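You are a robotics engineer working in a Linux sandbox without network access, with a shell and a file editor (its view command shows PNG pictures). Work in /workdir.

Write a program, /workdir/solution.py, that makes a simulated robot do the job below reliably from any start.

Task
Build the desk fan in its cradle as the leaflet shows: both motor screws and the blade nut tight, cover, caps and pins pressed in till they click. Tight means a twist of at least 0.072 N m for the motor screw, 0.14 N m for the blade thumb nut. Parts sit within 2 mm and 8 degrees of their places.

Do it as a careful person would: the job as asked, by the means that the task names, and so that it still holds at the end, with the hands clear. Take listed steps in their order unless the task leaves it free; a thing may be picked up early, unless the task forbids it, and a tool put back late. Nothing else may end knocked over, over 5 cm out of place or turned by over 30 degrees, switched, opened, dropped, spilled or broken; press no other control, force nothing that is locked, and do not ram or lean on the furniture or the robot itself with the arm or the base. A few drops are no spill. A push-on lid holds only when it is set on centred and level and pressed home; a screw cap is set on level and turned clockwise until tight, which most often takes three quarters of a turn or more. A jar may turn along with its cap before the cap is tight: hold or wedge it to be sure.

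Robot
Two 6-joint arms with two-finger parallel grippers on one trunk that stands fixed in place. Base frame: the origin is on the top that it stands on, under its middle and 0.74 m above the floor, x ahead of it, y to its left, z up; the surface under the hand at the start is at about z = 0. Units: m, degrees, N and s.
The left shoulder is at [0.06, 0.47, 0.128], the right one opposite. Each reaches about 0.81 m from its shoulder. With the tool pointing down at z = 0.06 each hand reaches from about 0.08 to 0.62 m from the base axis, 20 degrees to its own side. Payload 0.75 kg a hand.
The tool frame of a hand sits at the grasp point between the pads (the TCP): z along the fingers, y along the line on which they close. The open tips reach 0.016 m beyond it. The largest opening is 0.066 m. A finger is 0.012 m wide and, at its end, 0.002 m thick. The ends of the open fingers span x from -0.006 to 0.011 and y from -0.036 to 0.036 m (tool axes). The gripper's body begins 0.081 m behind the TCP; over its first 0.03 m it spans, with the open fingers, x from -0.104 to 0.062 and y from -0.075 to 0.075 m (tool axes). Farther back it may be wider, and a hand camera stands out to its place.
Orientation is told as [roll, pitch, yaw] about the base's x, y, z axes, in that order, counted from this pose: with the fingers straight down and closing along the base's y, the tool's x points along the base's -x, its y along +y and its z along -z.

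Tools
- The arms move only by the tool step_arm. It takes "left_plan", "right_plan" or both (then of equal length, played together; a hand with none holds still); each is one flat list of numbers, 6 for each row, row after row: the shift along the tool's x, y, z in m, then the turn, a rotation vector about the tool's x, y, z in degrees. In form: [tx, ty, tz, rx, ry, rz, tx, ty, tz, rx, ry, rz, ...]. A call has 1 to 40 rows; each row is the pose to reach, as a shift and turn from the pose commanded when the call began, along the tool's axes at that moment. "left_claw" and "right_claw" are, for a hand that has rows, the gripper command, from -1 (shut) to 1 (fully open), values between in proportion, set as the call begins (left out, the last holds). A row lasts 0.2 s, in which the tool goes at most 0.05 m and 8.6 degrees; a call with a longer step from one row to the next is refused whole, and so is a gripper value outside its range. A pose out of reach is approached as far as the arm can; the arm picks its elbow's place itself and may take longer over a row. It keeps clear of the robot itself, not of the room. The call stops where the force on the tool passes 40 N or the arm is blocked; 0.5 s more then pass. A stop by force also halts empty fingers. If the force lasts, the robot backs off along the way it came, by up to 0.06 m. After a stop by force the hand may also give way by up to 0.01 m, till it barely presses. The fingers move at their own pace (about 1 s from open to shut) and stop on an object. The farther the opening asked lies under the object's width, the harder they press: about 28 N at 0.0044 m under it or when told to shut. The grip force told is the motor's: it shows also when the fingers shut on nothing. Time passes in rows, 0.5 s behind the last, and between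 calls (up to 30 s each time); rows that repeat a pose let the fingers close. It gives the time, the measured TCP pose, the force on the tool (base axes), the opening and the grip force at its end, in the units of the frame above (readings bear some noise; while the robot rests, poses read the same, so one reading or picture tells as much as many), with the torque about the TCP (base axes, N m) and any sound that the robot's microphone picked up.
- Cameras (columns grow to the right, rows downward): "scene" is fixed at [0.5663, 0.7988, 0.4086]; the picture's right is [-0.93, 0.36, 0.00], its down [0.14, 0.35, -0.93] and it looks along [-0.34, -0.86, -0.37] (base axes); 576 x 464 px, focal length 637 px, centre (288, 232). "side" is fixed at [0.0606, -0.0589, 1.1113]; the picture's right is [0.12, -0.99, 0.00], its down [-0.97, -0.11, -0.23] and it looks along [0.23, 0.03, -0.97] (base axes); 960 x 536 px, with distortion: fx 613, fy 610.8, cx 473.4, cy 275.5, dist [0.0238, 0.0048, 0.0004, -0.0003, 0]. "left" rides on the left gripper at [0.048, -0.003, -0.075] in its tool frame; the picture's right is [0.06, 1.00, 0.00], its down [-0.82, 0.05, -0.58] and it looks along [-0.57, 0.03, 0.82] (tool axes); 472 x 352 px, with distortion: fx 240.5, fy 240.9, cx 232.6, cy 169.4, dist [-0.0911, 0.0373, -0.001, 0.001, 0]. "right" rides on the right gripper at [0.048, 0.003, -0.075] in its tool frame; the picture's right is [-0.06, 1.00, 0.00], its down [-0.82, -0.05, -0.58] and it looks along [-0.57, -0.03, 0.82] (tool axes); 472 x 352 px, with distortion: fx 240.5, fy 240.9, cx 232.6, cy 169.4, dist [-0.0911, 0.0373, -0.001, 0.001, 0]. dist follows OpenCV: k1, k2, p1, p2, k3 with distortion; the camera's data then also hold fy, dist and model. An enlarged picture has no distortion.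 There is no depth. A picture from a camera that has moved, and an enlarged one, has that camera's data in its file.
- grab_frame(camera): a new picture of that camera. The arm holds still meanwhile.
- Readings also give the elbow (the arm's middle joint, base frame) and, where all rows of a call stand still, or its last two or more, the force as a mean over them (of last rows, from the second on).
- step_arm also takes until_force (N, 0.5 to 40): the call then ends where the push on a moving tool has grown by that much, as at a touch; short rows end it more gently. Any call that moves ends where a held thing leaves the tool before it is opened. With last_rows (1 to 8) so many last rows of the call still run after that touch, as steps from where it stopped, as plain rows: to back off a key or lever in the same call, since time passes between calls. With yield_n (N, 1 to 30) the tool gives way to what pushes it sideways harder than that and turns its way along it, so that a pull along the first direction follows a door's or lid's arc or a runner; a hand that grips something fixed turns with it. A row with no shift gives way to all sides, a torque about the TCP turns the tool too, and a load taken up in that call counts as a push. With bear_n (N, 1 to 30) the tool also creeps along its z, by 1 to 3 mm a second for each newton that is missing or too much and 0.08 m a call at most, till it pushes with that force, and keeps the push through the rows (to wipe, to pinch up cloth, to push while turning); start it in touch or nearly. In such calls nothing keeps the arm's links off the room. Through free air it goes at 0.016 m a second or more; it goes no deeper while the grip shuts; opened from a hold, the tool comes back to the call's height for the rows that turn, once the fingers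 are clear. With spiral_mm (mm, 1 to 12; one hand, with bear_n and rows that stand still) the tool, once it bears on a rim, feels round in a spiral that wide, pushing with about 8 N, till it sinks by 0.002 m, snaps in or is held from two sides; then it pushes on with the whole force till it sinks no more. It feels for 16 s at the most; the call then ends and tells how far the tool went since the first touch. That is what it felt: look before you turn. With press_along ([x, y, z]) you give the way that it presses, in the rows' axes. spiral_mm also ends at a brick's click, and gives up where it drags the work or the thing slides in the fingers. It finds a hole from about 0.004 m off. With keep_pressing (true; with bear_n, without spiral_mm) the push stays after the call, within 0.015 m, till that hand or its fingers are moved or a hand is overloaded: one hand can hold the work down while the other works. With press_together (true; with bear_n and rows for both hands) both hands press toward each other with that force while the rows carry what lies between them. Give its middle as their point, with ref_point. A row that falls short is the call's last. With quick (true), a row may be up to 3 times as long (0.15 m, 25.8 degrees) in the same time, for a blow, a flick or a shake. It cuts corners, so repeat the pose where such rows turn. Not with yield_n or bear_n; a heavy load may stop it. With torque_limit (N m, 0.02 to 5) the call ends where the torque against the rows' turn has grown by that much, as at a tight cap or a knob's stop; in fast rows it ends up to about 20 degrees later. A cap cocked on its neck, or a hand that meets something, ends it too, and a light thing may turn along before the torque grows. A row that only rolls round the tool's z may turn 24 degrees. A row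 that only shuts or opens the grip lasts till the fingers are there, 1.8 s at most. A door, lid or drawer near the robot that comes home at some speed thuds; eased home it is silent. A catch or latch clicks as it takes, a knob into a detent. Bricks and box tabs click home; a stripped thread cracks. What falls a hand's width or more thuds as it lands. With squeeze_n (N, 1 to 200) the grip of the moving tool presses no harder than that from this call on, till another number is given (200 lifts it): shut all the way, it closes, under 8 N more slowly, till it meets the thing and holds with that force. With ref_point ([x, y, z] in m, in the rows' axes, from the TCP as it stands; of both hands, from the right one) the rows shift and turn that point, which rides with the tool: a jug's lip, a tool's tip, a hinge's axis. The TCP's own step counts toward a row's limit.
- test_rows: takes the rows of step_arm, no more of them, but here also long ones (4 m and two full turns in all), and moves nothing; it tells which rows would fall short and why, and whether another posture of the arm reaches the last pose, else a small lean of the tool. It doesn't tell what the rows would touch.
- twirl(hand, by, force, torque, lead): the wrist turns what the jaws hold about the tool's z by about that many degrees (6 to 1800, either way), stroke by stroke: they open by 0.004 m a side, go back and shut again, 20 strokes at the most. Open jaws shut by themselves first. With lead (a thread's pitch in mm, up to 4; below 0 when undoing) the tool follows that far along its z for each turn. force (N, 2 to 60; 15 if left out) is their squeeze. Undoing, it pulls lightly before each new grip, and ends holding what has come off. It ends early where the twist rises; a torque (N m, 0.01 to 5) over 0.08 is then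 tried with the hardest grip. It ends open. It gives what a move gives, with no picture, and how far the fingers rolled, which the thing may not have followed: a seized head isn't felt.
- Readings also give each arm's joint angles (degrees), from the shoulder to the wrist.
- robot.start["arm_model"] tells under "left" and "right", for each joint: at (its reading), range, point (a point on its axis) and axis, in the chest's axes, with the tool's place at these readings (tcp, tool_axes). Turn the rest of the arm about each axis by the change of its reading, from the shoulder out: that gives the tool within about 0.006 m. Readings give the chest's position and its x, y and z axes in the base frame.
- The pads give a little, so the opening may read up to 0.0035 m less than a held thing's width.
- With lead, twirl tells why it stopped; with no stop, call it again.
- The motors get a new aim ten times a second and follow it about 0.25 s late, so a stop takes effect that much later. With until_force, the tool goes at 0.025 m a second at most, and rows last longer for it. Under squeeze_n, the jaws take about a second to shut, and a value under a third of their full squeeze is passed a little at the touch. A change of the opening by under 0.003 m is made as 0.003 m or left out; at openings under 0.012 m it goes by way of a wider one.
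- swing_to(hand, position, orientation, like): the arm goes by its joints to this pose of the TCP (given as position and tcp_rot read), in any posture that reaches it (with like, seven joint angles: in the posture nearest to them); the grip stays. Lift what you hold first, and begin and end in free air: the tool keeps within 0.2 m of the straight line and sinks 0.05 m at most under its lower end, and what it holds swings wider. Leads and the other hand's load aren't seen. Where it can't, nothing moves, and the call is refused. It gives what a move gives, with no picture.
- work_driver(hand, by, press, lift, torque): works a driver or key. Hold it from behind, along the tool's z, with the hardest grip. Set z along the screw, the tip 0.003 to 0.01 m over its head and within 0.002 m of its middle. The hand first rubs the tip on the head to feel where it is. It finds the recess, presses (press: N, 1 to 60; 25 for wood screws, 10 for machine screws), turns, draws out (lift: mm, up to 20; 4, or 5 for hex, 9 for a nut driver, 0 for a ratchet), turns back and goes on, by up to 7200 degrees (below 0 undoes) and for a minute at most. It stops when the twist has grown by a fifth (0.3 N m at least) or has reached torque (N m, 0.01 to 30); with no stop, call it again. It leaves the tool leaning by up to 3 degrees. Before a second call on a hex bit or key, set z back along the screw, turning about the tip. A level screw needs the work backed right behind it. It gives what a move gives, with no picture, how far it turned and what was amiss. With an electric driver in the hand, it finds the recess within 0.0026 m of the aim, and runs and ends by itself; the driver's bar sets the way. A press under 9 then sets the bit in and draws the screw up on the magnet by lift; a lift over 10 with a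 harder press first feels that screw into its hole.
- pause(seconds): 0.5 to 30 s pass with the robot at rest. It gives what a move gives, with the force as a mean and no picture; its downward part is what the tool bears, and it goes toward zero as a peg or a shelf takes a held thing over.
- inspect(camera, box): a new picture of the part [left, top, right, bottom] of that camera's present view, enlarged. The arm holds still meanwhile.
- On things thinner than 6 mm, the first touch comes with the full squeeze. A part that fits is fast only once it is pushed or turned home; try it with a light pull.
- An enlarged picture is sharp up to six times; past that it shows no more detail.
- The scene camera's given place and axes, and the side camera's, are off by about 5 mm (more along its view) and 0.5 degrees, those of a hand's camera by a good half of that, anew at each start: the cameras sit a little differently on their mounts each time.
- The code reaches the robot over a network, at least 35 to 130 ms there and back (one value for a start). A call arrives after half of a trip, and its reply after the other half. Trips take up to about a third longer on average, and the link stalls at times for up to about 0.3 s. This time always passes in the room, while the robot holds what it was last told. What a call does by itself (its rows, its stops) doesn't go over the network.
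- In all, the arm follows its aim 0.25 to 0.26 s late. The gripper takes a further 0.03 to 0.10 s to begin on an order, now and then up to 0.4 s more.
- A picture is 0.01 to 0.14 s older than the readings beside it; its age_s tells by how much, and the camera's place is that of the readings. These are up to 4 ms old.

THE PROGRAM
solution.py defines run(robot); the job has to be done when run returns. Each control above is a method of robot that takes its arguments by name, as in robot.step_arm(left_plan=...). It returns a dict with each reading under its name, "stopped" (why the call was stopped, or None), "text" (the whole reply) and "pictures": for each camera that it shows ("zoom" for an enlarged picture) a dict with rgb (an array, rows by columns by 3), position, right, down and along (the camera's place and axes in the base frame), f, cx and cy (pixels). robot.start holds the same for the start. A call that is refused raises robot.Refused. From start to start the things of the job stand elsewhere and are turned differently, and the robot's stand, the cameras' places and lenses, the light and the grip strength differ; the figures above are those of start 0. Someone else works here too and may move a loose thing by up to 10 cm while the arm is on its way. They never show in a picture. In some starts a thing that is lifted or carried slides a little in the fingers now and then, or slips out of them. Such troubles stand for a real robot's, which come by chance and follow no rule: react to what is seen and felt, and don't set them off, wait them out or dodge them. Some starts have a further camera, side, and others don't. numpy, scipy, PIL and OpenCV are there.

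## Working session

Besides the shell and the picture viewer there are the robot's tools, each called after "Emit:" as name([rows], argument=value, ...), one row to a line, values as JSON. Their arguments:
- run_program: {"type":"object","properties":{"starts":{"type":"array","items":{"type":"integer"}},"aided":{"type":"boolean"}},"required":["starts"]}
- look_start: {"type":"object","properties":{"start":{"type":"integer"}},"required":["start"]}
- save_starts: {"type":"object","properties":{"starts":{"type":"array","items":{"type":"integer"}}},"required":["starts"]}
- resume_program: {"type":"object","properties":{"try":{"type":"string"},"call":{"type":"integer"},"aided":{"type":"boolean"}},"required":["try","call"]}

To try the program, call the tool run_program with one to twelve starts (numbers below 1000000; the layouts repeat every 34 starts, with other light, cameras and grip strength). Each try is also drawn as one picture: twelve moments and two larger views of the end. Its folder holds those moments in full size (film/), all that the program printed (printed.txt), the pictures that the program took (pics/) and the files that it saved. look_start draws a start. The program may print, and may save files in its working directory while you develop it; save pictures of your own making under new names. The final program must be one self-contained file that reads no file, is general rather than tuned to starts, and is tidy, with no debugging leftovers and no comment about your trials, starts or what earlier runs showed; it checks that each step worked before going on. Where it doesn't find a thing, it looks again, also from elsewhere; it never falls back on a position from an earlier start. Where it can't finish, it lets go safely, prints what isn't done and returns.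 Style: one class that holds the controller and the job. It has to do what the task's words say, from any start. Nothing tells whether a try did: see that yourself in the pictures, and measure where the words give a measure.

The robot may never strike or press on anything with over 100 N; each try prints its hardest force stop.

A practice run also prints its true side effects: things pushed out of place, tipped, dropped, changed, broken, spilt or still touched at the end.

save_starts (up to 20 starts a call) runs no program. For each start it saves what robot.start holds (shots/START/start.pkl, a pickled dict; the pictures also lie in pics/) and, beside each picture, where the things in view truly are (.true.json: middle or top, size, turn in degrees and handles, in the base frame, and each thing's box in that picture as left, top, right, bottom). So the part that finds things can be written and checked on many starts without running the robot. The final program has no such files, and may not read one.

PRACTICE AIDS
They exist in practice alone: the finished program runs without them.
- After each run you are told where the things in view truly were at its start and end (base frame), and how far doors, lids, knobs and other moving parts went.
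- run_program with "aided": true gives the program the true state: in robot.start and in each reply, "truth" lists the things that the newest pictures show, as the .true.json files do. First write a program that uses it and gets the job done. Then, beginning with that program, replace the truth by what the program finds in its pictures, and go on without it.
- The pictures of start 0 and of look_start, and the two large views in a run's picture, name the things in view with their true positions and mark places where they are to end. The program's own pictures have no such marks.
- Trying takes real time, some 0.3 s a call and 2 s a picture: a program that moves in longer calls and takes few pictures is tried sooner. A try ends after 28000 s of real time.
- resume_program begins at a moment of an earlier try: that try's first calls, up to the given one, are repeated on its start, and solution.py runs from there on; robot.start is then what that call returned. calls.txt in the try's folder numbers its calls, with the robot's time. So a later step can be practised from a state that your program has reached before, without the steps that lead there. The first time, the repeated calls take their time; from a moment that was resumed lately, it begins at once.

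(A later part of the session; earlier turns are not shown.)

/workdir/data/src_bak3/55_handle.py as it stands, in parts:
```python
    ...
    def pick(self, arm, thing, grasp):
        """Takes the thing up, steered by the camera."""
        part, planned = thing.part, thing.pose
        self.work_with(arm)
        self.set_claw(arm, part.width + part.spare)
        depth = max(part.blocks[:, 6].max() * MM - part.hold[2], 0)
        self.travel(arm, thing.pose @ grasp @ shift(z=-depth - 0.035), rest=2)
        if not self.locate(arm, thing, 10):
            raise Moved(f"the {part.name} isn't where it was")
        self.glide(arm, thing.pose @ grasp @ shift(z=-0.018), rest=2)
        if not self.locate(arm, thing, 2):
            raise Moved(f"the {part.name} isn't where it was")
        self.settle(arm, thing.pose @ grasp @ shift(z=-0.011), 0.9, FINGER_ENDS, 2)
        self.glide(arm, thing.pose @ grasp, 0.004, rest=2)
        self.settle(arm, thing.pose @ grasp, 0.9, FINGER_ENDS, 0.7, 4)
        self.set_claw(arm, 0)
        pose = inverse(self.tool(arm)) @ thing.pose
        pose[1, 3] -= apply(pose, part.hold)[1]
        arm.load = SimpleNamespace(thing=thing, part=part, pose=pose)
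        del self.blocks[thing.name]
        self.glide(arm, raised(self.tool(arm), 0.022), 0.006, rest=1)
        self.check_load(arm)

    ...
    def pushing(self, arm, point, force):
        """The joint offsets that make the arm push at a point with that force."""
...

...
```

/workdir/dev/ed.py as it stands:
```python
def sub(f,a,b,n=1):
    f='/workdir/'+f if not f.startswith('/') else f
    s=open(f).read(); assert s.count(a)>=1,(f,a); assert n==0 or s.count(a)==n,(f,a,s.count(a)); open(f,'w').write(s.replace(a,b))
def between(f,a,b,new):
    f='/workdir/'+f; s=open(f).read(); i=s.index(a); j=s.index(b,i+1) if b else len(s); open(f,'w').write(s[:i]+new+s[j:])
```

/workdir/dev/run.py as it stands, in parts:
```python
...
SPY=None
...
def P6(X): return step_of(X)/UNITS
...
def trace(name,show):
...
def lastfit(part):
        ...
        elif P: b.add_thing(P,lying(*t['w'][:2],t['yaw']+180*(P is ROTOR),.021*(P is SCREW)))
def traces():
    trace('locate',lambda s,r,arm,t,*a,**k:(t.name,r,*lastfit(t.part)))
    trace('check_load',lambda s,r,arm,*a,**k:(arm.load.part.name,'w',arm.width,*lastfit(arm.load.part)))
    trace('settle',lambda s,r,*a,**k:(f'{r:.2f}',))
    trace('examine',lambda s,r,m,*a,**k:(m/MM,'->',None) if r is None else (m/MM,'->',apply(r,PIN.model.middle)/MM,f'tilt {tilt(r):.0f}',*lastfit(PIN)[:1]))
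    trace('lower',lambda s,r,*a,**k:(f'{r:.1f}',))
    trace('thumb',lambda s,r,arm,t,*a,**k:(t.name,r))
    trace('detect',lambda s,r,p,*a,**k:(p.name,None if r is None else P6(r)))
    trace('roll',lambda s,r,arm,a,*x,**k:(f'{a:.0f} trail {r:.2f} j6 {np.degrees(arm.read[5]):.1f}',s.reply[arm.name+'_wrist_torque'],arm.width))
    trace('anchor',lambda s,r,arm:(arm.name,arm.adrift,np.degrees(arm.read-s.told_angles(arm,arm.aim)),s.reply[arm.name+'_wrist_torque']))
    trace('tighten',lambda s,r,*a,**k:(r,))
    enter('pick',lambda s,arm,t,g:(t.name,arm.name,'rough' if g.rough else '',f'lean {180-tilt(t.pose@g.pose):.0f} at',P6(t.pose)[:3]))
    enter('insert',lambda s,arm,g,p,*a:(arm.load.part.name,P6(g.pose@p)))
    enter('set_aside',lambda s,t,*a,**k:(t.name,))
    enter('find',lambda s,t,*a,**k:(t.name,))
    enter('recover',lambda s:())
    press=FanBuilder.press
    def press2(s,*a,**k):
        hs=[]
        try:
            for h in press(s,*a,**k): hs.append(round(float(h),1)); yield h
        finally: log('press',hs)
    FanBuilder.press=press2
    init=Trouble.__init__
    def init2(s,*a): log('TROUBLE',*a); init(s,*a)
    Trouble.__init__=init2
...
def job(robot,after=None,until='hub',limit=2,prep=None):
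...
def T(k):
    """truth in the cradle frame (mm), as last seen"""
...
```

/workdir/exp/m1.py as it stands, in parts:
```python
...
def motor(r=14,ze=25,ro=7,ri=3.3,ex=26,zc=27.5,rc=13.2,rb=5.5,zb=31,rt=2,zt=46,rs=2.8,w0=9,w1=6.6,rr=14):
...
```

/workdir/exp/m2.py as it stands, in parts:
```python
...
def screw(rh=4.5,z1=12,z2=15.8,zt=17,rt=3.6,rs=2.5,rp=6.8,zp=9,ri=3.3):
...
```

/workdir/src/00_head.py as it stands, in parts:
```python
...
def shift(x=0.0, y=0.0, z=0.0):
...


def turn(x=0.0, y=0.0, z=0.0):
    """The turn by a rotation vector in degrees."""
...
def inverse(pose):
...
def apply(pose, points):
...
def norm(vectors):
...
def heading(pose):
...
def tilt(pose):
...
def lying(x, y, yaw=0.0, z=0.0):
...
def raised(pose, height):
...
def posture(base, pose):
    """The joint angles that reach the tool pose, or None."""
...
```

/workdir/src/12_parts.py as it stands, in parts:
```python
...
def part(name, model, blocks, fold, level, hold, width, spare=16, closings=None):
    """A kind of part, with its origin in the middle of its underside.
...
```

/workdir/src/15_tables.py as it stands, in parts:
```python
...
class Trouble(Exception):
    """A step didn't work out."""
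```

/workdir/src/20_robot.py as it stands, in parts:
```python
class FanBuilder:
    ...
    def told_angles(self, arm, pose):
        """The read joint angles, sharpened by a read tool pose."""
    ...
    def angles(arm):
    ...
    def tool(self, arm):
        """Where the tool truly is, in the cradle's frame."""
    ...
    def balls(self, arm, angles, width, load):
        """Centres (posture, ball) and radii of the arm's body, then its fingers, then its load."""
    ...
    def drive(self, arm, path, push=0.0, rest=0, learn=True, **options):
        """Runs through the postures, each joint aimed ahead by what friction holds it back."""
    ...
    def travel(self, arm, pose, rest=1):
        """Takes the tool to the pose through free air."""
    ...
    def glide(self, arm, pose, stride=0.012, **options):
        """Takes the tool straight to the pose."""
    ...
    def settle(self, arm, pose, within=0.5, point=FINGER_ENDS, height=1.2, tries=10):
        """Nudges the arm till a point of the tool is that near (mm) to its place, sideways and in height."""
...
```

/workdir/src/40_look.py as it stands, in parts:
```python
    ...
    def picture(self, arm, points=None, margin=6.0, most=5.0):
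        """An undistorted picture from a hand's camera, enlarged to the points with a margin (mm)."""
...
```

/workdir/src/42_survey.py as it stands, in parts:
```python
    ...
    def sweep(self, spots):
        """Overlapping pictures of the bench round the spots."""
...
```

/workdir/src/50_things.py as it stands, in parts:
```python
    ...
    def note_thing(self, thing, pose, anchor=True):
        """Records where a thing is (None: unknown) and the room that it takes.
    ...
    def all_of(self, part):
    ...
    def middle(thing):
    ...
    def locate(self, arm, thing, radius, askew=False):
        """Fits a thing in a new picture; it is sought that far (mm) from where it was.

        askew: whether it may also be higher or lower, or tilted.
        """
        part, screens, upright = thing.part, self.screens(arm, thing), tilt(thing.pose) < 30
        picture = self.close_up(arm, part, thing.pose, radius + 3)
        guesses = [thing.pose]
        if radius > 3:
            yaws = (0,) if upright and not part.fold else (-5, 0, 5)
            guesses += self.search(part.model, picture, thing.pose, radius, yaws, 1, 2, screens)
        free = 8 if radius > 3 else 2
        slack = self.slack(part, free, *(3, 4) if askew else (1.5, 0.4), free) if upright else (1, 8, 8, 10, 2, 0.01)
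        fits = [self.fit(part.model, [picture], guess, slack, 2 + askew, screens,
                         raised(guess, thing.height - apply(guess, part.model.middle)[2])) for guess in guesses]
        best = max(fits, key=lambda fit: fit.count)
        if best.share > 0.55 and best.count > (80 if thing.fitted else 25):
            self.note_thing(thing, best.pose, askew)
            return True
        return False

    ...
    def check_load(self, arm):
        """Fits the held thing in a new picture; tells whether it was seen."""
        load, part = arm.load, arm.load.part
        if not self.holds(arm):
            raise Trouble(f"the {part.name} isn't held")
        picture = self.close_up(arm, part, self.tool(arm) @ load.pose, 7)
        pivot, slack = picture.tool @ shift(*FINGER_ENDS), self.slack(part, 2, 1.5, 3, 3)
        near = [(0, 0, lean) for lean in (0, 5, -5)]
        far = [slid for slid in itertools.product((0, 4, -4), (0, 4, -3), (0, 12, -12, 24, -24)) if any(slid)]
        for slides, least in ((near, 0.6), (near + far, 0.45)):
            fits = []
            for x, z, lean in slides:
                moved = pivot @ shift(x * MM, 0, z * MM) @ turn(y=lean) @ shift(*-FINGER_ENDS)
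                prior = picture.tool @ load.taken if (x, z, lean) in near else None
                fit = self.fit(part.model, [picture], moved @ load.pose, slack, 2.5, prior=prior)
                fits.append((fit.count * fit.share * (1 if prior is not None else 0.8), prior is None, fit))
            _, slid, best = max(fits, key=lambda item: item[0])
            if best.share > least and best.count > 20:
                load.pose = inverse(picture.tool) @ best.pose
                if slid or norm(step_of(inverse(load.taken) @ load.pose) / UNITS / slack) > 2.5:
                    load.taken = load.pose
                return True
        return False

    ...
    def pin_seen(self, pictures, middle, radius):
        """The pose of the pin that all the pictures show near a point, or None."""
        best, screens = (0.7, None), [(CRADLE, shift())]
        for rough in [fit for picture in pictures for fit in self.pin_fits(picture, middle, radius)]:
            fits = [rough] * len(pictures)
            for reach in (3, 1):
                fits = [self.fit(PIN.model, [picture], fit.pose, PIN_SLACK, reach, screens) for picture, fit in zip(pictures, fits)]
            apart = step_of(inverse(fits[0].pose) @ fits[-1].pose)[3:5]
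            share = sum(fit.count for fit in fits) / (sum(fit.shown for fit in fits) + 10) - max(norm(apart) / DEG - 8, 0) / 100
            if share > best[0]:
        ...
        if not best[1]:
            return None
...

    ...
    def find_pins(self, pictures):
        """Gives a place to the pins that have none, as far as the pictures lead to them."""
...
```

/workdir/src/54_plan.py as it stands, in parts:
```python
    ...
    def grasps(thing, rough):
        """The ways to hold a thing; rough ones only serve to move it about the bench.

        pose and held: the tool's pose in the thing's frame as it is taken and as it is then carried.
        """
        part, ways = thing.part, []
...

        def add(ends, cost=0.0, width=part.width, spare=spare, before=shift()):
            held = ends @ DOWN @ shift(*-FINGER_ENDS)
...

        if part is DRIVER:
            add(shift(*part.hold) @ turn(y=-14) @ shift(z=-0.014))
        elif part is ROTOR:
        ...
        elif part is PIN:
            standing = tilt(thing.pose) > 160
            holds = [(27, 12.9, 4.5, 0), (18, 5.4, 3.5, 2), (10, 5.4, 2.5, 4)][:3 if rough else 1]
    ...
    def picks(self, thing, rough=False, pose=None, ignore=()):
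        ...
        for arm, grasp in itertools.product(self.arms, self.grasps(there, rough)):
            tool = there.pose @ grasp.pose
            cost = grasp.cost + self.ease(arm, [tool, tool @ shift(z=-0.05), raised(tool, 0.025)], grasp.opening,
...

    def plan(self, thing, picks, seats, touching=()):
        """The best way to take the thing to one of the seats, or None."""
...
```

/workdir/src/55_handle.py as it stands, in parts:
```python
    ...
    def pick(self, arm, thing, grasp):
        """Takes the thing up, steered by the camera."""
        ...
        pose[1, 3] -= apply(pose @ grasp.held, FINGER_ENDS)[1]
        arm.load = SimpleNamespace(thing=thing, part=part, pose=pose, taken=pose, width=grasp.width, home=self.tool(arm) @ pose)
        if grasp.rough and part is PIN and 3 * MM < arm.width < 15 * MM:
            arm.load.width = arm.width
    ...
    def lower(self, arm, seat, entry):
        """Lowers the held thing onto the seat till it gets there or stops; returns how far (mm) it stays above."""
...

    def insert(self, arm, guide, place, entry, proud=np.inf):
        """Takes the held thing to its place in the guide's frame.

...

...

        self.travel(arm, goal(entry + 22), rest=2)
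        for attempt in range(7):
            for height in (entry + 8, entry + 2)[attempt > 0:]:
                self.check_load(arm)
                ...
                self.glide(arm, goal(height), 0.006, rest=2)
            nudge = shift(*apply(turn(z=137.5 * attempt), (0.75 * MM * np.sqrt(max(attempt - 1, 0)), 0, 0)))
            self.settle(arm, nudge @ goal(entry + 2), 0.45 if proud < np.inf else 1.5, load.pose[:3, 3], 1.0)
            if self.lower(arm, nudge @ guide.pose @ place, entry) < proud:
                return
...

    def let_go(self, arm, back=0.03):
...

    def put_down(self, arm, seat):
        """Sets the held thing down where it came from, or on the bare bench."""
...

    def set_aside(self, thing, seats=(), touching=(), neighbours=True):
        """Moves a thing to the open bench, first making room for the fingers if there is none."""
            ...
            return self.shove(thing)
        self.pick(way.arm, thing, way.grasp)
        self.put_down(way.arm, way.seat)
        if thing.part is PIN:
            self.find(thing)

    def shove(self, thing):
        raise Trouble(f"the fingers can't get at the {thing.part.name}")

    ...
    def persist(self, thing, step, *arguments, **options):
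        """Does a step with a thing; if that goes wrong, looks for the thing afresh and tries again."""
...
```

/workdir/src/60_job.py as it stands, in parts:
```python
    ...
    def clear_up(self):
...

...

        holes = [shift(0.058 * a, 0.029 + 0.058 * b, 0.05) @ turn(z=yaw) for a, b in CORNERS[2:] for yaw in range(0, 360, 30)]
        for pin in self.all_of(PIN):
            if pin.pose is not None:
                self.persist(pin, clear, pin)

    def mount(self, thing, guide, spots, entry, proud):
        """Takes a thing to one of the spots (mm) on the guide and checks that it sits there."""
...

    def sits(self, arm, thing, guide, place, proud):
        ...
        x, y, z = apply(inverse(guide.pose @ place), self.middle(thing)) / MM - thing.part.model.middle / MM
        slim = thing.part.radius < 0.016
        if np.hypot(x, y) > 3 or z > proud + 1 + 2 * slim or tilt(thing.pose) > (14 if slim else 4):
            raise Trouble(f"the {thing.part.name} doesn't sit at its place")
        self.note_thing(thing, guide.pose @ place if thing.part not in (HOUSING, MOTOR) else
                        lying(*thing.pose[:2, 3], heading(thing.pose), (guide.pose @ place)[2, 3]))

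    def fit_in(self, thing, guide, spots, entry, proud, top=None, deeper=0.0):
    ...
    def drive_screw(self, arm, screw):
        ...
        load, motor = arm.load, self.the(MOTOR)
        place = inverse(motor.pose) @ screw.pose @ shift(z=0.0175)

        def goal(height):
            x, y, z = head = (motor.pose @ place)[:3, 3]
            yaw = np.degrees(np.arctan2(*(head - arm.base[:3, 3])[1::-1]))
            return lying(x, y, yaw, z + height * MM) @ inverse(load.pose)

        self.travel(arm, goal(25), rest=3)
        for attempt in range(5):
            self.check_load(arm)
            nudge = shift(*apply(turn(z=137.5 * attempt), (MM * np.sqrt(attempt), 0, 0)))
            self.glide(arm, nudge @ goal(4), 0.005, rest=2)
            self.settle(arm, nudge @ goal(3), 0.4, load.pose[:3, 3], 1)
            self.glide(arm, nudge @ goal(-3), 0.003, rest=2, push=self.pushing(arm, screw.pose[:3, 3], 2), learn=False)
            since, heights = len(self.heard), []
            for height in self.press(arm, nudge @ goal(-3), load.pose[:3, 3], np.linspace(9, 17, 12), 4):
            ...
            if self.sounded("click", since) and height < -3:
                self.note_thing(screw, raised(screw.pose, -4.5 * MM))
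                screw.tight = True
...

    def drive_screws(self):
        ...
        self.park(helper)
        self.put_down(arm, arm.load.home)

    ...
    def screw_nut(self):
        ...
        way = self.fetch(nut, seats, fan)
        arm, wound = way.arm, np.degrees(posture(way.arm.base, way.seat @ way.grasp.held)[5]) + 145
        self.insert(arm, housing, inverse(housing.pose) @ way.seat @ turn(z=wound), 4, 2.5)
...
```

View /workdir/v/a.png

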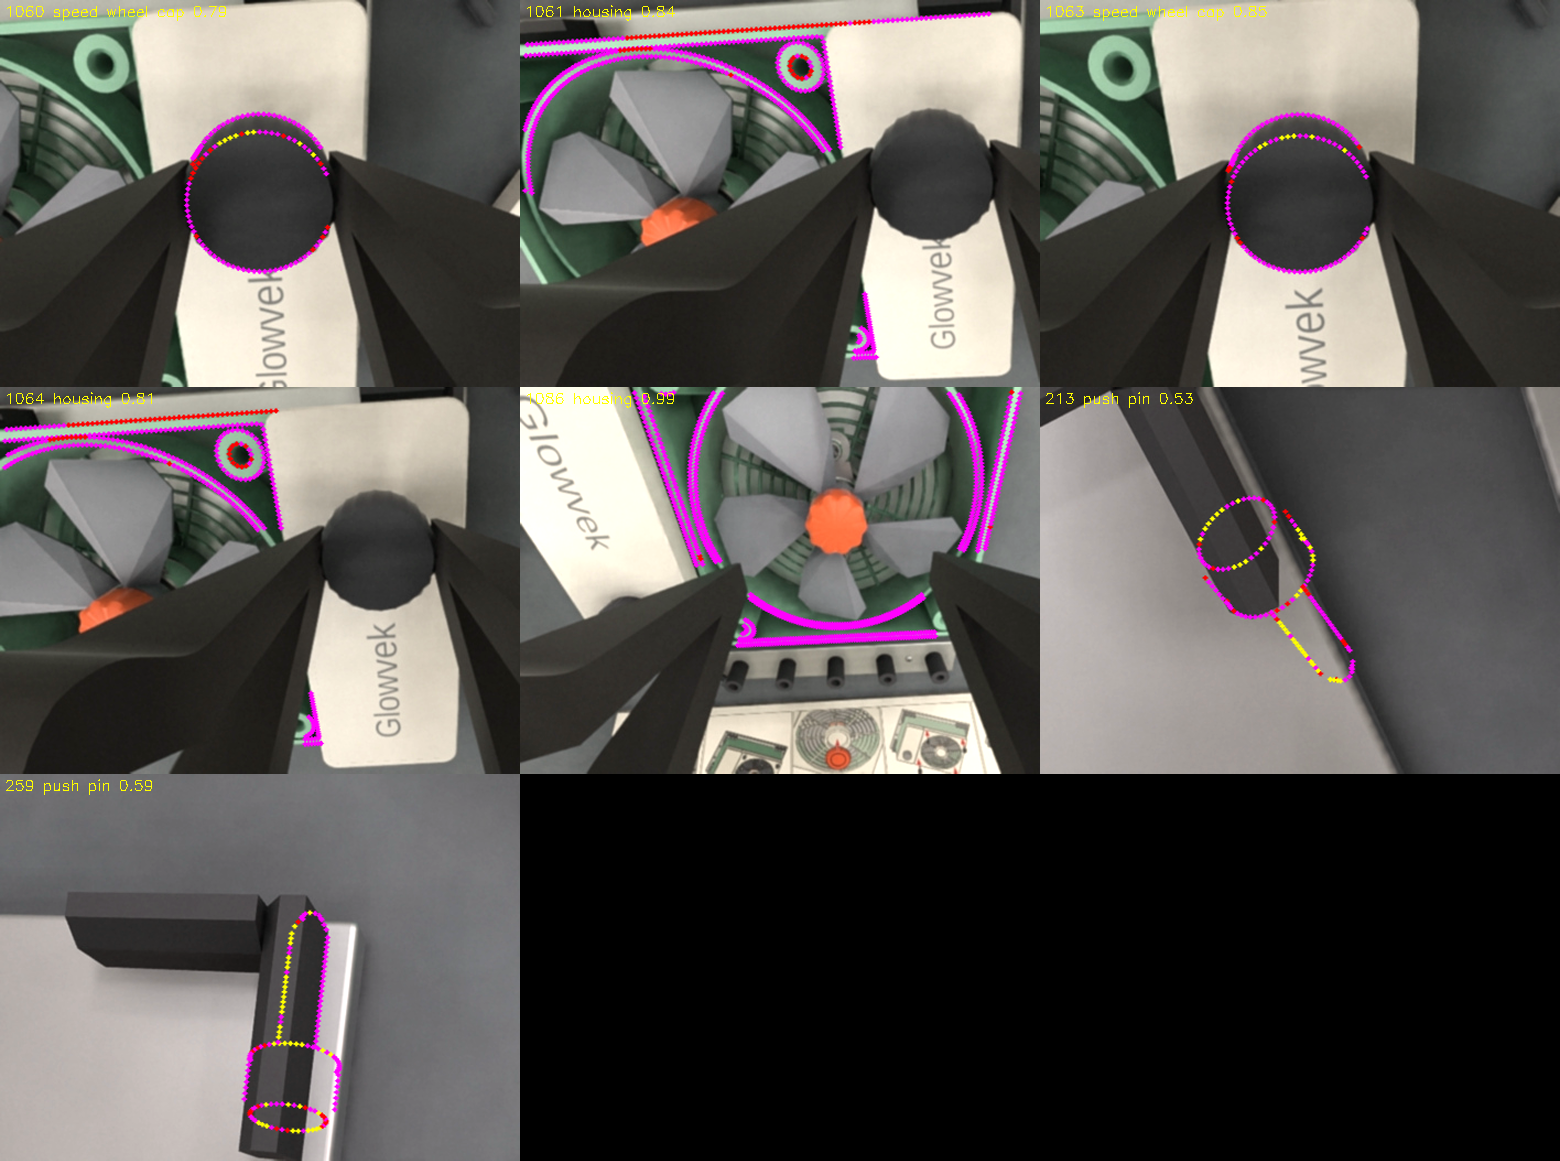

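```bash
cd /workdir/dev; python3 - <<'E'
from ed import *
sub('src/50_things.py','best, screens = (0.7, None)','best, screens = (0.76, None)')
# skewed pins stay skewed
between('src/54_plan.py','        def add(ends','        if part is DRIVER','''        def add(ends, cost=0.0, width=part.width, spare=spare):
            ways.append(SimpleNamespace(pose=ends @ DOWN @ shift(*-FINGER_ENDS), width=width, opening=width + spare,
                                        cost=cost, rough=rough))

''')
sub('src/54_plan.py','''        """The ways to hold a thing; rough ones only serve to move it about the bench.

        pose and held: the tool's pose in the thing's frame as it is taken and as it is then carried.
        """''','''        """The ways to hold a thing, as tool poses in its frame; rough ones only serve to move it about the bench."""''')
between('src/54_plan.py','            standing = tilt','        else:\n            offsets','''            standing = not 20 < tilt(thing.pose) < 160
            holds = [(27, 12.9, 4.5, 0), (18, 5.4, 3.5, 2), (10, 5.4, 2.5, 4)][:3 if rough else 1]
            skews = range(0, 360, 30) if standing else (0, 22, -22)[:3 if rough else 1]
            leans = range(-50, 51, 10) if tilt(thing.pose) < 160 else (30, -30)
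            for (along, width, depth, cost), lean, closing, skew in itertools.product(holds, leans, ACROSS, skews):
                centre = shift(z=along * MM) @ turn(y=tilt(thing.pose)) @ turn(z=skew)
                ends = centre @ turn(y=lean) @ shift(-lean / 20 * MM, 0, -depth * MM) @ turn(z=closing)
                askew = bool(skew) and not standing
                add(ends, cost + 2 * askew, (width + 1.5 * askew) * MM, spare + askew * MM)
''')
for f in ('src/54_plan.py','src/55_handle.py','src/60_job.py'): sub(f,'grasp.held','grasp.pose',0)
sub('src/55_handle.py','''        pose = inverse(self.tool(arm)) @ goal @ inverse(grasp.pose)
''','''        pose = inverse(self.tool(arm)) @ thing.pose
''')
sub('src/50_things.py','''        near = [(0, 0, lean) for lean in (0, 5, -5)]
        far = [slid for slid in itertools.product((0, 4, -4), (0, 4, -3), (0, 12, -12, 24, -24)) if any(slid)]
''','''        near = [(0, 0, lean, 0) for lean in (0, 5, -5)]
        far = [(*slid, 0) for slid in itertools.product((0, 4, -4), (0, 4, -3), (0, 12, -12, 24, -24)) if any(slid)]
        far += itertools.product((0,), (0,), (0, 12, -12), (10, -10, 20, -20))
''')
sub('src/50_things.py','''            for x, z, lean in slides:
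                moved = pivot @ shift(x * MM, 0, z * MM) @ turn(y=lean) @ shift(*-FINGER_ENDS)
                prior = picture.tool @ load.taken if (x, z, lean) in near else None
''','''            for x, z, lean, skew in slides:
                moved = pivot @ shift(x * MM, 0, z * MM) @ turn(0, lean, skew) @ shift(*-FINGER_ENDS)
                prior = picture.tool @ load.taken if (x, z, lean, skew) in near else None
''')
between('src/55_handle.py','    def put_down','    def set_aside','''    def put_down(self, arm, seat, hold):
        """Sets the held thing down where it came from, or on the bare bench.

        hold: the tool's pose in the thing's frame as it was taken. If the thing has turned in the
        fingers since, and has no way up or can't be levelled, the hand keeps to that.
        """
        load, thing = arm.load, arm.load.thing
        if thing.part in (DRIVER, SCREW) and seat[2, 3] > 3 * MM:
            self.insert(arm, BENCH_TOP, seat, 68 if thing.part is DRIVER else 10, 6)
        else:
            self.travel(arm, raised(seat @ hold, 0.03), rest=2)
            self.check_load(arm)
            if tilt(seat) > 30 or posture(arm.base, seat @ inverse(load.pose)) is None:
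                lowest = [(apply(pose, load.part.balls[:, :3])[:, 2] - load.part.balls[:, 3]).min()
                          for pose in (seat, seat @ hold @ load.pose)]
                seat = raised(seat @ hold @ load.pose, lowest[0] - lowest[1])
            self.glide(arm, raised(seat, 6 * MM) @ inverse(load.pose), 0.006, rest=2)
            self.lower(arm, seat, 3)
        self.let_go(arm, 0.09 if thing.part is DRIVER else 0.03)
        self.note_thing(thing, seat)

''')
sub('src/55_handle.py','self.put_down(way.arm, way.seat)','self.put_down(way.arm, way.seat, way.grasp.pose)')
sub('src/55_handle.py','self.put_down(arm, arm.load.home)','self.put_down(arm, arm.load.home, arm.load.hold)')
sub('src/60_job.py','self.put_down(arm, arm.load.home)','self.put_down(arm, arm.load.home, arm.load.hold)')
sub('src/55_handle.py','width=grasp.width, home=self.tool(arm) @ pose)','width=grasp.width,\n                                   home=self.tool(arm) @ pose, hold=inverse(pose))')
sub('src/55_handle.py','''        for attempt in range(7):
            for height''','''        for attempt in range(13):
            for height''')
sub('src/55_handle.py','''(0.75 * MM * np.sqrt(max(attempt - 1, 0)), 0, 0)))
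            self.settle(arm, nudge @ goal(entry + 2), 0.45 if proud < np.inf else 1.5, load.pose[:3, 3], 1.0)
''','''(0.65 * MM * np.sqrt(attempt), 0, 0)))
            self.settle(arm, nudge @ goal(entry + 2), 0.45, load.pose[:3, 3], 1.0)
''')
sub('src/55_handle.py','entry, proud=np.inf):','entry, proud):')
sub('src/55_handle.py','''                self.pick(way.arm, thing, way.grasp)
                return way
''','''                self.pick(way.arm, thing, way.grasp)
                way.grasp.pose = inverse(way.arm.load.pose)
                way = self.plan(thing, [(0, way.arm, way.grasp)], seats, touching)
                if way is None:
                    raise Trouble(f"the {thing.part.name} has turned in the fingers")
                return way
''')
# screws may lean
sub('src/60_job.py','''        slim = thing.part.radius < 0.016
        if np.hypot(x, y) > 3 or z > proud + 1 + 2 * slim or tilt(thing.pose) > (14 if slim else 4):
            raise Trouble(f"the {thing.part.name} doesn't sit at its place")
        self.note_thing(thing, guide.pose @ place if thing.part not in (HOUSING, MOTOR) else
                        lying(*thing.pose[:2, 3], heading(thing.pose), (guide.pose @ place)[2, 3]))
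''','''        loose = thing.part is SCREW
        if np.hypot(x, y) > 3 + loose or z > proud + 1 + 2 * loose or tilt(thing.pose) > (22 if loose else 4):
            raise Trouble(f"the {thing.part.name} doesn't sit at its place")
        if thing.part in (HOUSING, MOTOR):
            self.note_thing(thing, lying(*thing.pose[:2, 3], heading(thing.pose), (guide.pose @ place)[2, 3]))
        elif not loose:
            self.note_thing(thing, guide.pose @ place)
''')
sub('src/60_job.py','''        place = inverse(motor.pose) @ screw.pose @ shift(z=0.0175)

        def goal(height):
            x, y, z = head = (motor.pose @ place)[:3, 3]
            yaw = np.degrees(np.arctan2(*(head - arm.base[:3, 3])[1::-1]))
            return lying(x, y, yaw, z + height * MM) @ inverse(load.pose)
''','''        hole = min((apply(motor.pose, (x, 0, 0.0305)) for x in (0.026, -0.026)), key=lambda hole: norm(hole - self.middle(screw)))
        yaw = np.degrees(np.arctan2(*(hole - arm.base[:3, 3])[1::-1]))

        def goal(height):
            head = apply(screw.pose, (0, 0, 0.017)) if tilt(screw.pose) > 6 and height > 0 else hole
            return lying(*head[:2], yaw, hole[2] + height * MM) @ inverse(load.pose)
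''')
sub('src/60_job.py','''            self.check_load(arm)
            nudge = shift''','''            self.check_load(arm)
            if attempt:
                self.locate(arm, screw, 4, True)
            nudge = shift''')
sub('src/60_job.py','''            self.glide(arm, nudge @ goal(-3), 0.003, rest=2, push=self.pushing(arm, screw.pose[:3, 3], 2), learn=False)
''','''            self.glide(arm, raised(nudge @ goal(3), -6 * MM), 0.003, rest=2, push=self.pushing(arm, hole, 2), learn=False)
''')
sub('src/60_job.py','self.note_thing(screw, raised(screw.pose, -4.5 * MM))','self.note_thing(screw, shift(*hole - (0, 0, 0.022)))')
sub('src/50_things.py','(80 if thing.fitted else 25)','(50 if thing.fitted else 25)')
sub('src/60_job.py','''        for pin in self.all_of(PIN):
            if pin.pose is not None:
                self.persist(pin, clear, pin)
''','''        if any(pin.pose is None for pin in self.all_of(PIN)):
            self.find_pins(self.sweep([(0.02, 0.06), (0.02, -0.06)]))
        for pin in self.all_of(PIN):
            if pin.pose is not None:
                self.persist(pin, clear, pin)
''')
# dev logs
sub('dev/run.py',"    trace('lower',lambda s,r,*a,**k:(f'{r:.1f}',))\n","""    trace('lower',lambda s,r,arm,seat,*a:(f'{r:.1f}','off',P6(inverse(seat)@s.tool(arm)@arm.load.pose),'xy',((s.tool(arm)@arm.load.pose)[:2,3]-seat[:2,3])/MM))
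    J=open('joints.txt','w',buffering=1); drive=FanBuilder.drive
    def drive2(s,arm,path,push=0.0,rest=0,learn=True,**k):
        a=s.angles(arm); drive(s,arm,path,push,rest,learn,**k)
        print(SPY.n,arm.name,sys._getframe(2).f_code.co_name,len(path),int(np.any(push)),*np.round(np.degrees(np.r_[a,path[-1],s.angles(arm),s.told_angles(arm,arm.aim)+arm.zeros]),3),file=J)
    FanBuilder.drive=drive2
""")
sub('dev/run.py',"    trace('locate',lambda s,r,arm,t,*a,**k:(t.name,r,*lastfit(t.part)))\n    trace('check_load',lambda s,r,arm,*a,**k:(arm.load.part.name,'w',arm.width,*lastfit(arm.load.part)))\n",
"""    trace('locate',lambda s,r,arm,t,*a,**k:(t.name,r,*lastfit(t.part),*err(t.part,t.pose)))
    trace('check_load',lambda s,r,arm,*a,**k:(arm.load.part.name,'w',arm.width,*lastfit(arm.load.part),*err(arm.load.part,s.tool(arm)@arm.load.pose)))
""")
sub('dev/run.py',"def traces():","""TK={'housing':('housing',23.5),'motor':('eared',23),'motor screw':('motor screw',8.5),'rotor':('rotor',5),'blade nut':('nut',7),'battery':('pack',9),'speed board':('board',14),'battery cover':('cover',9.5),'speed wheel cap':('wheel',6.5),'front guard':('guard',14),'push pin':('pin',16),'hub cap':('hub',5.5)}
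def err(part,pose):
    if not SPY.truth or part.name not in TK: return ()
    k,z=TK[part.name]; m=apply(pose,(0,0,z*MM))/MM; c=[np.array(t[1]) for t in T(k)]
    return ('ERR',np.round(m-min(c,key=lambda c:norm(c-m)),1)) if c else ()
def traces():""")
sub('dev/lq','cut -c1-150','cut -c1-130')
E
cd ..; dev/py <<'E'
print('ok')
E
cat > solution.py <<'E'
import sys; sys.path.insert(0,'/workdir/dev')
from run import *
import run as R
@guarded
def run(robot):
    job(robot,limit=4)
E
(while true; do free -m | awk '/Mem/{print $3}'; sleep 20; done > /tmp/mem.txt &)
```

```text
ok
```

Emit:
run_program(starts=[21,0,2,12,18,23], aided=true)

```text
start 21: the program ran to its end; ended at 1508 s after 1022 calls; force stops 0; side effects: none; picture: runs/064_start21/film.png
truly, at the start (base frame, m): desk fan housing middle [0.149, 0.233, 0.024], turned -81.0 degrees; eared motor middle [0.483, 0.202, 0.023], turned 179.0 degrees; fan rotor middle [0.51, -0.417, 0.005], turned 157.0 degrees; battery pack middle [0.552, 0.329, 0.009], turned -9.0 degrees; speed board middle [0.322, -0.554, 0.014], turned 82.0 degrees; front guard middle [0.294, -0.256, 0.014], turned -93.0 degrees; motor screw middle [0.45, 0.055, 0.03], turned 0.0 degrees; motor screw middle [0.45, 0.015, 0.03], turned 0.0 degrees; push pin middle [0.458, -0.28, 0.005], turned 144.0 degrees; push pin middle [0.44, 0.144, 0.005], turned 153.0 degrees; push pin middle [0.377, 0.028, 0.013], turned -164.0 degrees; push pin middle [0.419, 0.027, 0.016], turned 116.0 degrees; blade thumb nut middle [0.342, 0.142, 0.007], turned -166.0 degrees; battery cover middle [0.302, -0.411, 0.01], turned 9.0 degrees; speed wheel cap middle [0.142, -0.34, 0.007], turned -87.0 degrees; hub cap middle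 [0.21, -0.493, 0.005], turned -158.0 degrees
truly, at the end (base frame, m): desk fan housing middle [0.317, -0.045, 0.032], turned 0.0 degrees; eared motor middle [0.317, -0.015, 0.034], turned 179.0 degrees; fan rotor middle [0.315, -0.015, 0.043], turned 0.0 degrees; battery pack middle [0.288, -0.118, 0.055], turned 0.0 degrees; speed board middle [0.354, -0.117, 0.064], turned 0.0 degrees; front guard middle [0.317, -0.016, 0.063], turned 0.0 degrees; motor screw middle [0.343, -0.016, 0.028], turned 20.0 degrees; motor screw middle [0.291, -0.016, 0.028], turned 76.0 degrees; push pin middle [0.259, 0.042, 0.06], turned -47.0 degrees; push pin middle [0.259, -0.074, 0.061], turned 50.0 degrees; push pin middle [0.375, 0.042, 0.06], turned 69.0 degrees; push pin middle [0.375, -0.074, 0.06], turned -94.0 degrees; blade thumb nut middle [0.317, -0.015, 0.055], turned -91.0 degrees; battery cover middle [0.317, -0.115, 0.059], turned 0.0 degrees; speed wheel cap middle [0.354, -0.117, 0.075], turned 53.0 degrees; hub cap middle [0.317, -0.016, 0.077], turned 162.0 degrees
922 s: the battery isn't where it was
1128 s: out of the right arm's reach
064_start21 last ck ['hub:1021']

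start 0: the program ran to its end; ended at 1632 s after 1211 calls; force stops 0; side effects: df tools power is still touched; picture: runs/064_start0/film.png
truly, at the start (base frame, m): desk fan housing middle [0.263, 0.192, 0.024], turned 101.0 degrees; eared motor middle [0.438, 0.16, 0.023], turned -11.0 degrees; fan rotor middle [0.535, -0.416, 0.005], turned 44.0 degrees; battery pack middle [0.534, 0.258, 0.009], turned 134.0 degrees; speed board middle [0.357, -0.207, 0.014], turned 14.0 degrees; front guard middle [0.134, -0.222, 0.014], turned 123.0 degrees; motor screw middle [0.45, 0.055, 0.03], turned 0.0 degrees; motor screw middle [0.45, 0.015, 0.03], turned 0.0 degrees; push pin middle [0.408, -0.069, 0.005], turned 146.0 degrees; push pin middle [0.311, -0.096, 0.013], turned -54.0 degrees; push pin middle [0.332, -0.003, 0.013], turned 149.0 degrees; push pin middle [0.439, -0.101, 0.011], turned -13.0 degrees; blade thumb nut middle [0.415, 0.104, 0.007], turned -22.0 degrees; battery cover middle [0.307, -0.406, 0.01], turned 6.0 degrees; speed wheel cap middle [0.199, -0.36, 0.007], turned 158.0 degrees; hub cap middle [0.194, -0.486, 0.005], turned 43.0 degrees
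truly, at the end (base frame, m): desk fan housing middle [0.318, -0.044, 0.032], turned 0.0 degrees; eared motor middle [0.327, 0.401, 0.093], turned 56.0 degrees; fan rotor middle [0.535, -0.416, 0.005], turned 44.0 degrees; battery pack middle [0.534, 0.258, 0.009], turned 134.0 degrees; speed board middle [0.357, -0.207, 0.014], turned 14.0 degrees; front guard middle [0.134, -0.222, 0.014], turned 123.0 degrees; motor screw middle [0.361, -0.01, 0.014], turned -35.0 degrees; motor screw middle [0.342, 0.422, 0.087], turned -47.0 degrees; push pin middle [0.408, -0.069, 0.005], turned 146.0 degrees; push pin middle [0.179, 0.001, 0.005], turned -126.0 degrees; push pin middle [0.176, -0.06, 0.005], turned -95.0 degrees; push pin middle [0.439, -0.101, 0.011], turned -13.0 degrees; blade thumb nut middle [0.415, 0.104, 0.007], turned -22.0 degrees; battery cover middle [0.307, -0.406, 0.01], turned 6.0 degrees; speed wheel cap middle [0.199, -0.36, 0.007], turned 158.0 degrees; hub cap middle [0.194, -0.486, 0.005], turned 43.0 degrees
992 s: the electric driver doesn't go in
1151 s: the electric driver doesn't go in
1320 s: the electric driver doesn't go in
1492 s: the electric driver doesn't go in
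1632 s: the electric driver doesn't go in
ABORT
064_start0 last ck ['screws:410']

start 2: the program ran to its end; ended at 374 s after 232 calls; force stops 1, the hardest at 49 N; side effects: none; picture: runs/064_start2/film.png
truly, at the start (base frame, m): desk fan housing middle [0.214, 0.204, 0.024], turned 5.0 degrees; eared motor middle [0.487, 0.27, 0.023], turned -60.0 degrees; fan rotor middle [0.463, -0.356, 0.005], turned -3.0 degrees; battery pack middle [0.351, 0.125, 0.009], turned -19.0 degrees; speed board middle [0.402, -0.189, 0.014], turned -28.0 degrees; front guard middle [0.164, -0.274, 0.014], turned 139.0 degrees; motor screw middle [0.45, 0.055, 0.03], turned 0.0 degrees; push pin middle [0.465, 0.121, 0.005], turned 151.0 degrees; push pin middle [0.468, -0.167, 0.008], turned -153.0 degrees; push pin middle [0.464, 0.156, 0.005], turned -89.0 degrees; push pin middle [0.409, -0.243, 0.005], turned 22.0 degrees; blade thumb nut middle [0.384, 0.201, 0.007], turned -156.0 degrees; battery cover middle [0.313, -0.458, 0.01], turned -84.0 degrees; speed wheel cap middle [0.203, -0.527, 0.007], turned 68.0 degrees; hub cap middle [0.564, -0.353, 0.005], turned 19.0 degrees; electric cross screwdriver middle [0.312, 0.379, 0.159], turned 0.0 degrees
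truly, at the end (base frame, m): desk fan housing middle [0.214, 0.204, 0.024], turned 5.0 degrees; eared motor middle [0.487, 0.27, 0.023], turned -60.0 degrees; fan rotor middle [0.463, -0.356, 0.005], turned -3.0 degrees; battery pack middle [0.351, 0.125, 0.009], turned -19.0 degrees; speed board middle [0.402, -0.189, 0.014], turned -28.0 degrees; front guard middle [0.164, -0.274, 0.014], turned 139.0 degrees; motor screw middle [0.45, 0.055, 0.03], turned 0.0 degrees; push pin middle [0.465, 0.121, 0.005], turned 151.0 degrees; push pin middle [0.468, -0.167, 0.008], turned -153.0 degrees; push pin middle [0.464, 0.156, 0.005], turned -89.0 degrees; push pin middle [0.409, -0.243, 0.005], turned 22.0 degrees; blade thumb nut middle [0.384, 0.201, 0.007], turned -156.0 degrees; battery cover middle [0.313, -0.458, 0.01], turned -84.0 degrees; speed wheel cap middle [0.203, -0.527, 0.007], turned 68.0 degrees; hub cap middle [0.564, -0.353, 0.005], turned 19.0 degrees; electric cross screwdriver middle [0.312, 0.379, 0.159], turned 0.0 degrees
064_start2 last ck ['cal:81']
t[1], rest=3)
  File "fan", line 649, in travel
    self.drive(arm, [*path[1:-1], *ease, goal], rest=rest)
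  File "/workdir/dev/run.py", line 113, in drive2
    a=s.angles(arm); drive(s,arm,path,push,rest,learn,**k)
  File "fan", line 634, in drive
    self.aim_at(arm, aims + aims[-1:] * rest, **options)
  File "fan", line 623, in aim_at
    self.send(arm, poses[1:], **options)
  File "fan", line 613, in send
    self.step(arm, np.ravel(rows).tolist(), **options)
  File "fan", line 596, in step
    raise Trouble(stopped)
run.Trouble: stopped in row 8 (right hand): the force on the tool passed its limit at 49 N (the readings are from after the stop); the commanded pose is now the measured one

start 12: the program ran to its end; ended at 1612 s after 1078 calls; force stops 0; side effects: none; picture: runs/064_start12/film.png
truly, at the start (base frame, m): desk fan housing middle [0.157, 0.159, 0.024], turned -12.0 degrees; eared motor middle [0.389, 0.161, 0.023], turned 23.0 degrees; fan rotor middle [0.491, -0.35, 0.005], turned -3.0 degrees; battery pack middle [0.531, 0.337, 0.009], turned 3.0 degrees; speed board middle [0.562, -0.462, 0.014], turned -160.0 degrees; front guard middle [0.274, -0.26, 0.014], turned -116.0 degrees; motor screw middle [0.45, 0.055, 0.03], turned 0.0 degrees; motor screw middle [0.45, 0.015, 0.03], turned 0.0 degrees; push pin middle [0.463, -0.335, 0.009], turned 179.0 degrees; push pin middle [0.201, -0.105, 0.005], turned 59.0 degrees; push pin middle [0.197, -0.013, 0.005], turned 71.0 degrees; push pin middle [0.332, -0.031, 0.013], turned 16.0 degrees; blade thumb nut middle [0.492, 0.258, 0.007], turned 41.0 degrees; battery cover middle [0.306, -0.41, 0.01], turned 2.0 degrees; speed wheel cap middle [0.315, -0.499, 0.007], turned -62.0 degrees; hub cap middle [0.449, -0.482, 0.005], turned 30.0 degrees
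truly, at the end (base frame, m): desk fan housing middle [0.318, -0.044, 0.032], turned 0.0 degrees; eared motor middle [0.318, -0.015, 0.034], turned 0.0 degrees; fan rotor middle [0.319, -0.014, 0.043], turned -127.0 degrees; battery pack middle [0.289, -0.115, 0.055], turned 180.0 degrees; speed board middle [0.356, -0.116, 0.064], turned 0.0 degrees; front guard middle [0.318, -0.015, 0.063], turned 0.0 degrees; motor screw middle [0.344, -0.015, 0.028], turned -24.0 degrees; motor screw middle [0.292, -0.015, 0.028], turned 175.0 degrees; push pin middle [0.376, -0.073, 0.061], turned -117.0 degrees; push pin middle [0.26, -0.073, 0.06], turned 111.0 degrees; push pin middle [0.376, 0.043, 0.06], turned -32.0 degrees; push pin middle [0.26, 0.043, 0.06], turned 163.0 degrees; blade thumb nut middle [0.318, -0.015, 0.055], turned 118.0 degrees; battery cover middle [0.318, -0.115, 0.059], turned 0.0 degrees; speed wheel cap middle [0.356, -0.116, 0.075], turned -42.0 degrees; hub cap middle [0.318, -0.015, 0.077], turned 159.0 degrees
916 s: stopped in row 10 (right hand): the held thing left the tool; the commanded pose is now the measured one
1455 s: the push pin isn't where it was
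064_start12 last ck ['hub:1077']

start 18: the program ran to its end; ended at 411 s after 235 calls; force stops 0; side effects: none; picture: runs/064_start18/film.png
truly, at the start (base frame, m): desk fan housing middle [0.171, 0.22, 0.024], turned 97.0 degrees; eared motor middle [0.407, 0.176, 0.023], turned 85.0 degrees; fan rotor middle [0.58, -0.355, 0.005], turned -40.0 degrees; battery pack middle [0.473, 0.191, 0.009], turned 108.0 degrees; speed board middle [0.097, -0.212, 0.014], turned 18.0 degrees; front guard middle [0.323, -0.27, 0.014], turned 10.0 degrees; motor screw middle [0.45, 0.055, 0.03], turned 0.0 degrees; push pin middle [0.317, -0.033, 0.013], turned -139.0 degrees; push pin middle [0.482, -0.167, 0.005], turned 147.0 degrees; push pin middle [0.549, -0.344, 0.011], turned -174.0 degrees; push pin middle [0.502, -0.365, 0.005], turned 82.0 degrees; blade thumb nut middle [0.324, 0.257, 0.007], turned -172.0 degrees; battery cover middle [0.322, -0.446, 0.01], turned 130.0 degrees; speed wheel cap middle [0.355, -0.579, 0.007], turned -13.0 degrees; hub cap middle [0.199, -0.371, 0.005], turned 81.0 degrees; electric cross screwdriver middle [0.312, 0.379, 0.159], turned 0.0 degrees
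truly, at the end (base frame, m): desk fan housing middle [0.171, 0.22, 0.024], turned 97.0 degrees; eared motor middle [0.407, 0.176, 0.023], turned 85.0 degrees; fan rotor middle [0.58, -0.355, 0.005], turned -40.0 degrees; battery pack middle [0.473, 0.191, 0.009], turned 108.0 degrees; speed board middle [0.097, -0.212, 0.014], turned 18.0 degrees; front guard middle [0.323, -0.27, 0.014], turned 10.0 degrees; motor screw middle [0.45, 0.055, 0.03], turned 0.0 degrees; push pin middle [0.317, -0.033, 0.013], turned -139.0 degrees; push pin middle [0.482, -0.167, 0.005], turned 147.0 degrees; push pin middle [0.549, -0.344, 0.011], turned -174.0 degrees; push pin middle [0.502, -0.365, 0.005], turned 82.0 degrees; blade thumb nut middle [0.324, 0.257, 0.007], turned -172.0 degrees; battery cover middle [0.322, -0.446, 0.01], turned 130.0 degrees; speed wheel cap middle [0.355, -0.579, 0.007], turned -13.0 degrees; hub cap middle [0.199, -0.371, 0.005], turned 81.0 degrees; electric cross screwdriver middle [0.312, 0.379, 0.159], turned 0.0 degrees
truly, parts that move: way bar (green end pushed in: it drives in; red: o slides from -5 (shut) to 5 (open) mm: 5 at the start, 5 to 5 on the way, 5 at the end
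064_start18 last ck ['cal:95']
rkdir/dev/run.py", line 153, in job
    log('=====',name); step()
  File "fan", line 1722, in survey
    self.find_pins(pictures)
  File "fan", line 1355, in find_pins
    pose = self.examine(middle)
  File "/workdir/dev/run.py", line 82, in g
    r=f(s,*a,**k); log(name,*show(s,r,*a,**k)); return r
  File "fan", line 1340, in examine
    if self.go_and_see(arm, middle, 0.15, 0.06, slant, 7)]
  File "fan", line 1027, in go_and_see
    self.travel(arm, best[1], rest=3)
  File "fan", line 647, in travel
    path = self.spread_out(arm, self.route(arm, goal), 0.04)
  File "fan", line 586, in route
    raise Trouble(f"no free way for the {arm.name} arm")
run.Trouble: no free way for the right arm

start 23: the program ran to its end; ended at 1584 s after 1041 calls; force stops 0; side effects: none; picture: runs/064_start23/film.png
truly, at the start (base frame, m): desk fan housing middle [0.264, 0.223, 0.024], turned 14.0 degrees; eared motor middle [0.431, 0.16, 0.023], turned -113.0 degrees; fan rotor middle [0.551, -0.342, 0.005], turned -1.0 degrees; battery pack middle [0.418, 0.316, 0.009], turned -2.0 degrees; speed board middle [0.366, -0.529, 0.014], turned -148.0 degrees; front guard middle [0.279, -0.298, 0.014], turned -90.0 degrees; motor screw middle [0.45, 0.055, 0.03], turned 0.0 degrees; motor screw middle [0.45, 0.015, 0.03], turned 0.0 degrees; push pin middle [0.259, -0.189, 0.005], turned -151.0 degrees; push pin middle [0.332, -0.006, 0.013], turned -61.0 degrees; push pin middle [0.481, -0.161, 0.007], turned 71.0 degrees; push pin middle [0.355, -0.397, 0.005], turned 98.0 degrees; blade thumb nut middle [0.519, 0.294, 0.007], turned 131.0 degrees; battery cover middle [0.5, -0.511, 0.01], turned -165.0 degrees;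 speed wheel cap middle [0.204, -0.545, 0.007], turned -149.0 degrees; hub cap middle [0.404, -0.26, 0.005], turned 143.0 degrees
truly, at the end (base frame, m): desk fan housing middle [0.318, -0.045, 0.032], turned 0.0 degrees; eared motor middle [0.318, -0.017, 0.034], turned 180.0 degrees; fan rotor middle [0.317, -0.016, 0.043], turned -77.0 degrees; battery pack middle [0.289, -0.116, 0.055], turned 0.0 degrees; speed board middle [0.356, -0.117, 0.064], turned -180.0 degrees; front guard middle [0.318, -0.016, 0.063], turned 0.0 degrees; push pin middle [0.26, -0.074, 0.06], turned -178.0 degrees; push pin middle [0.376, -0.074, 0.06], turned -137.0 degrees; push pin middle [0.481, -0.161, 0.007], turned 71.0 degrees; push pin middle [0.376, 0.042, 0.06], turned -110.0 degrees; blade thumb nut middle [0.318, -0.017, 0.055], turned -165.0 degrees; battery cover middle [0.318, -0.116, 0.059], turned 0.0 degrees; speed wheel cap middle [0.356, -0.117, 0.075], turned 173.0 degrees; hub cap middle [0.404, -0.26, 0.005], turned 143.0 degrees; desk fan leaflet middle [0.62, -0.032, 0.133], turned -91.0 degrees; boxed spare switch middle [0.641, 0.297, 0.02], turned -88.0 degrees
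1001 s: the fingers can't get at the battery
1533 s: the fingers can't get at the push pin
1544 s: the fingers can't get at the push pin
1554 s: the fingers can't get at the push pin
1584 s: out of the left arm's reach
ABORT
064_start23 last ck ['guard:869']
```

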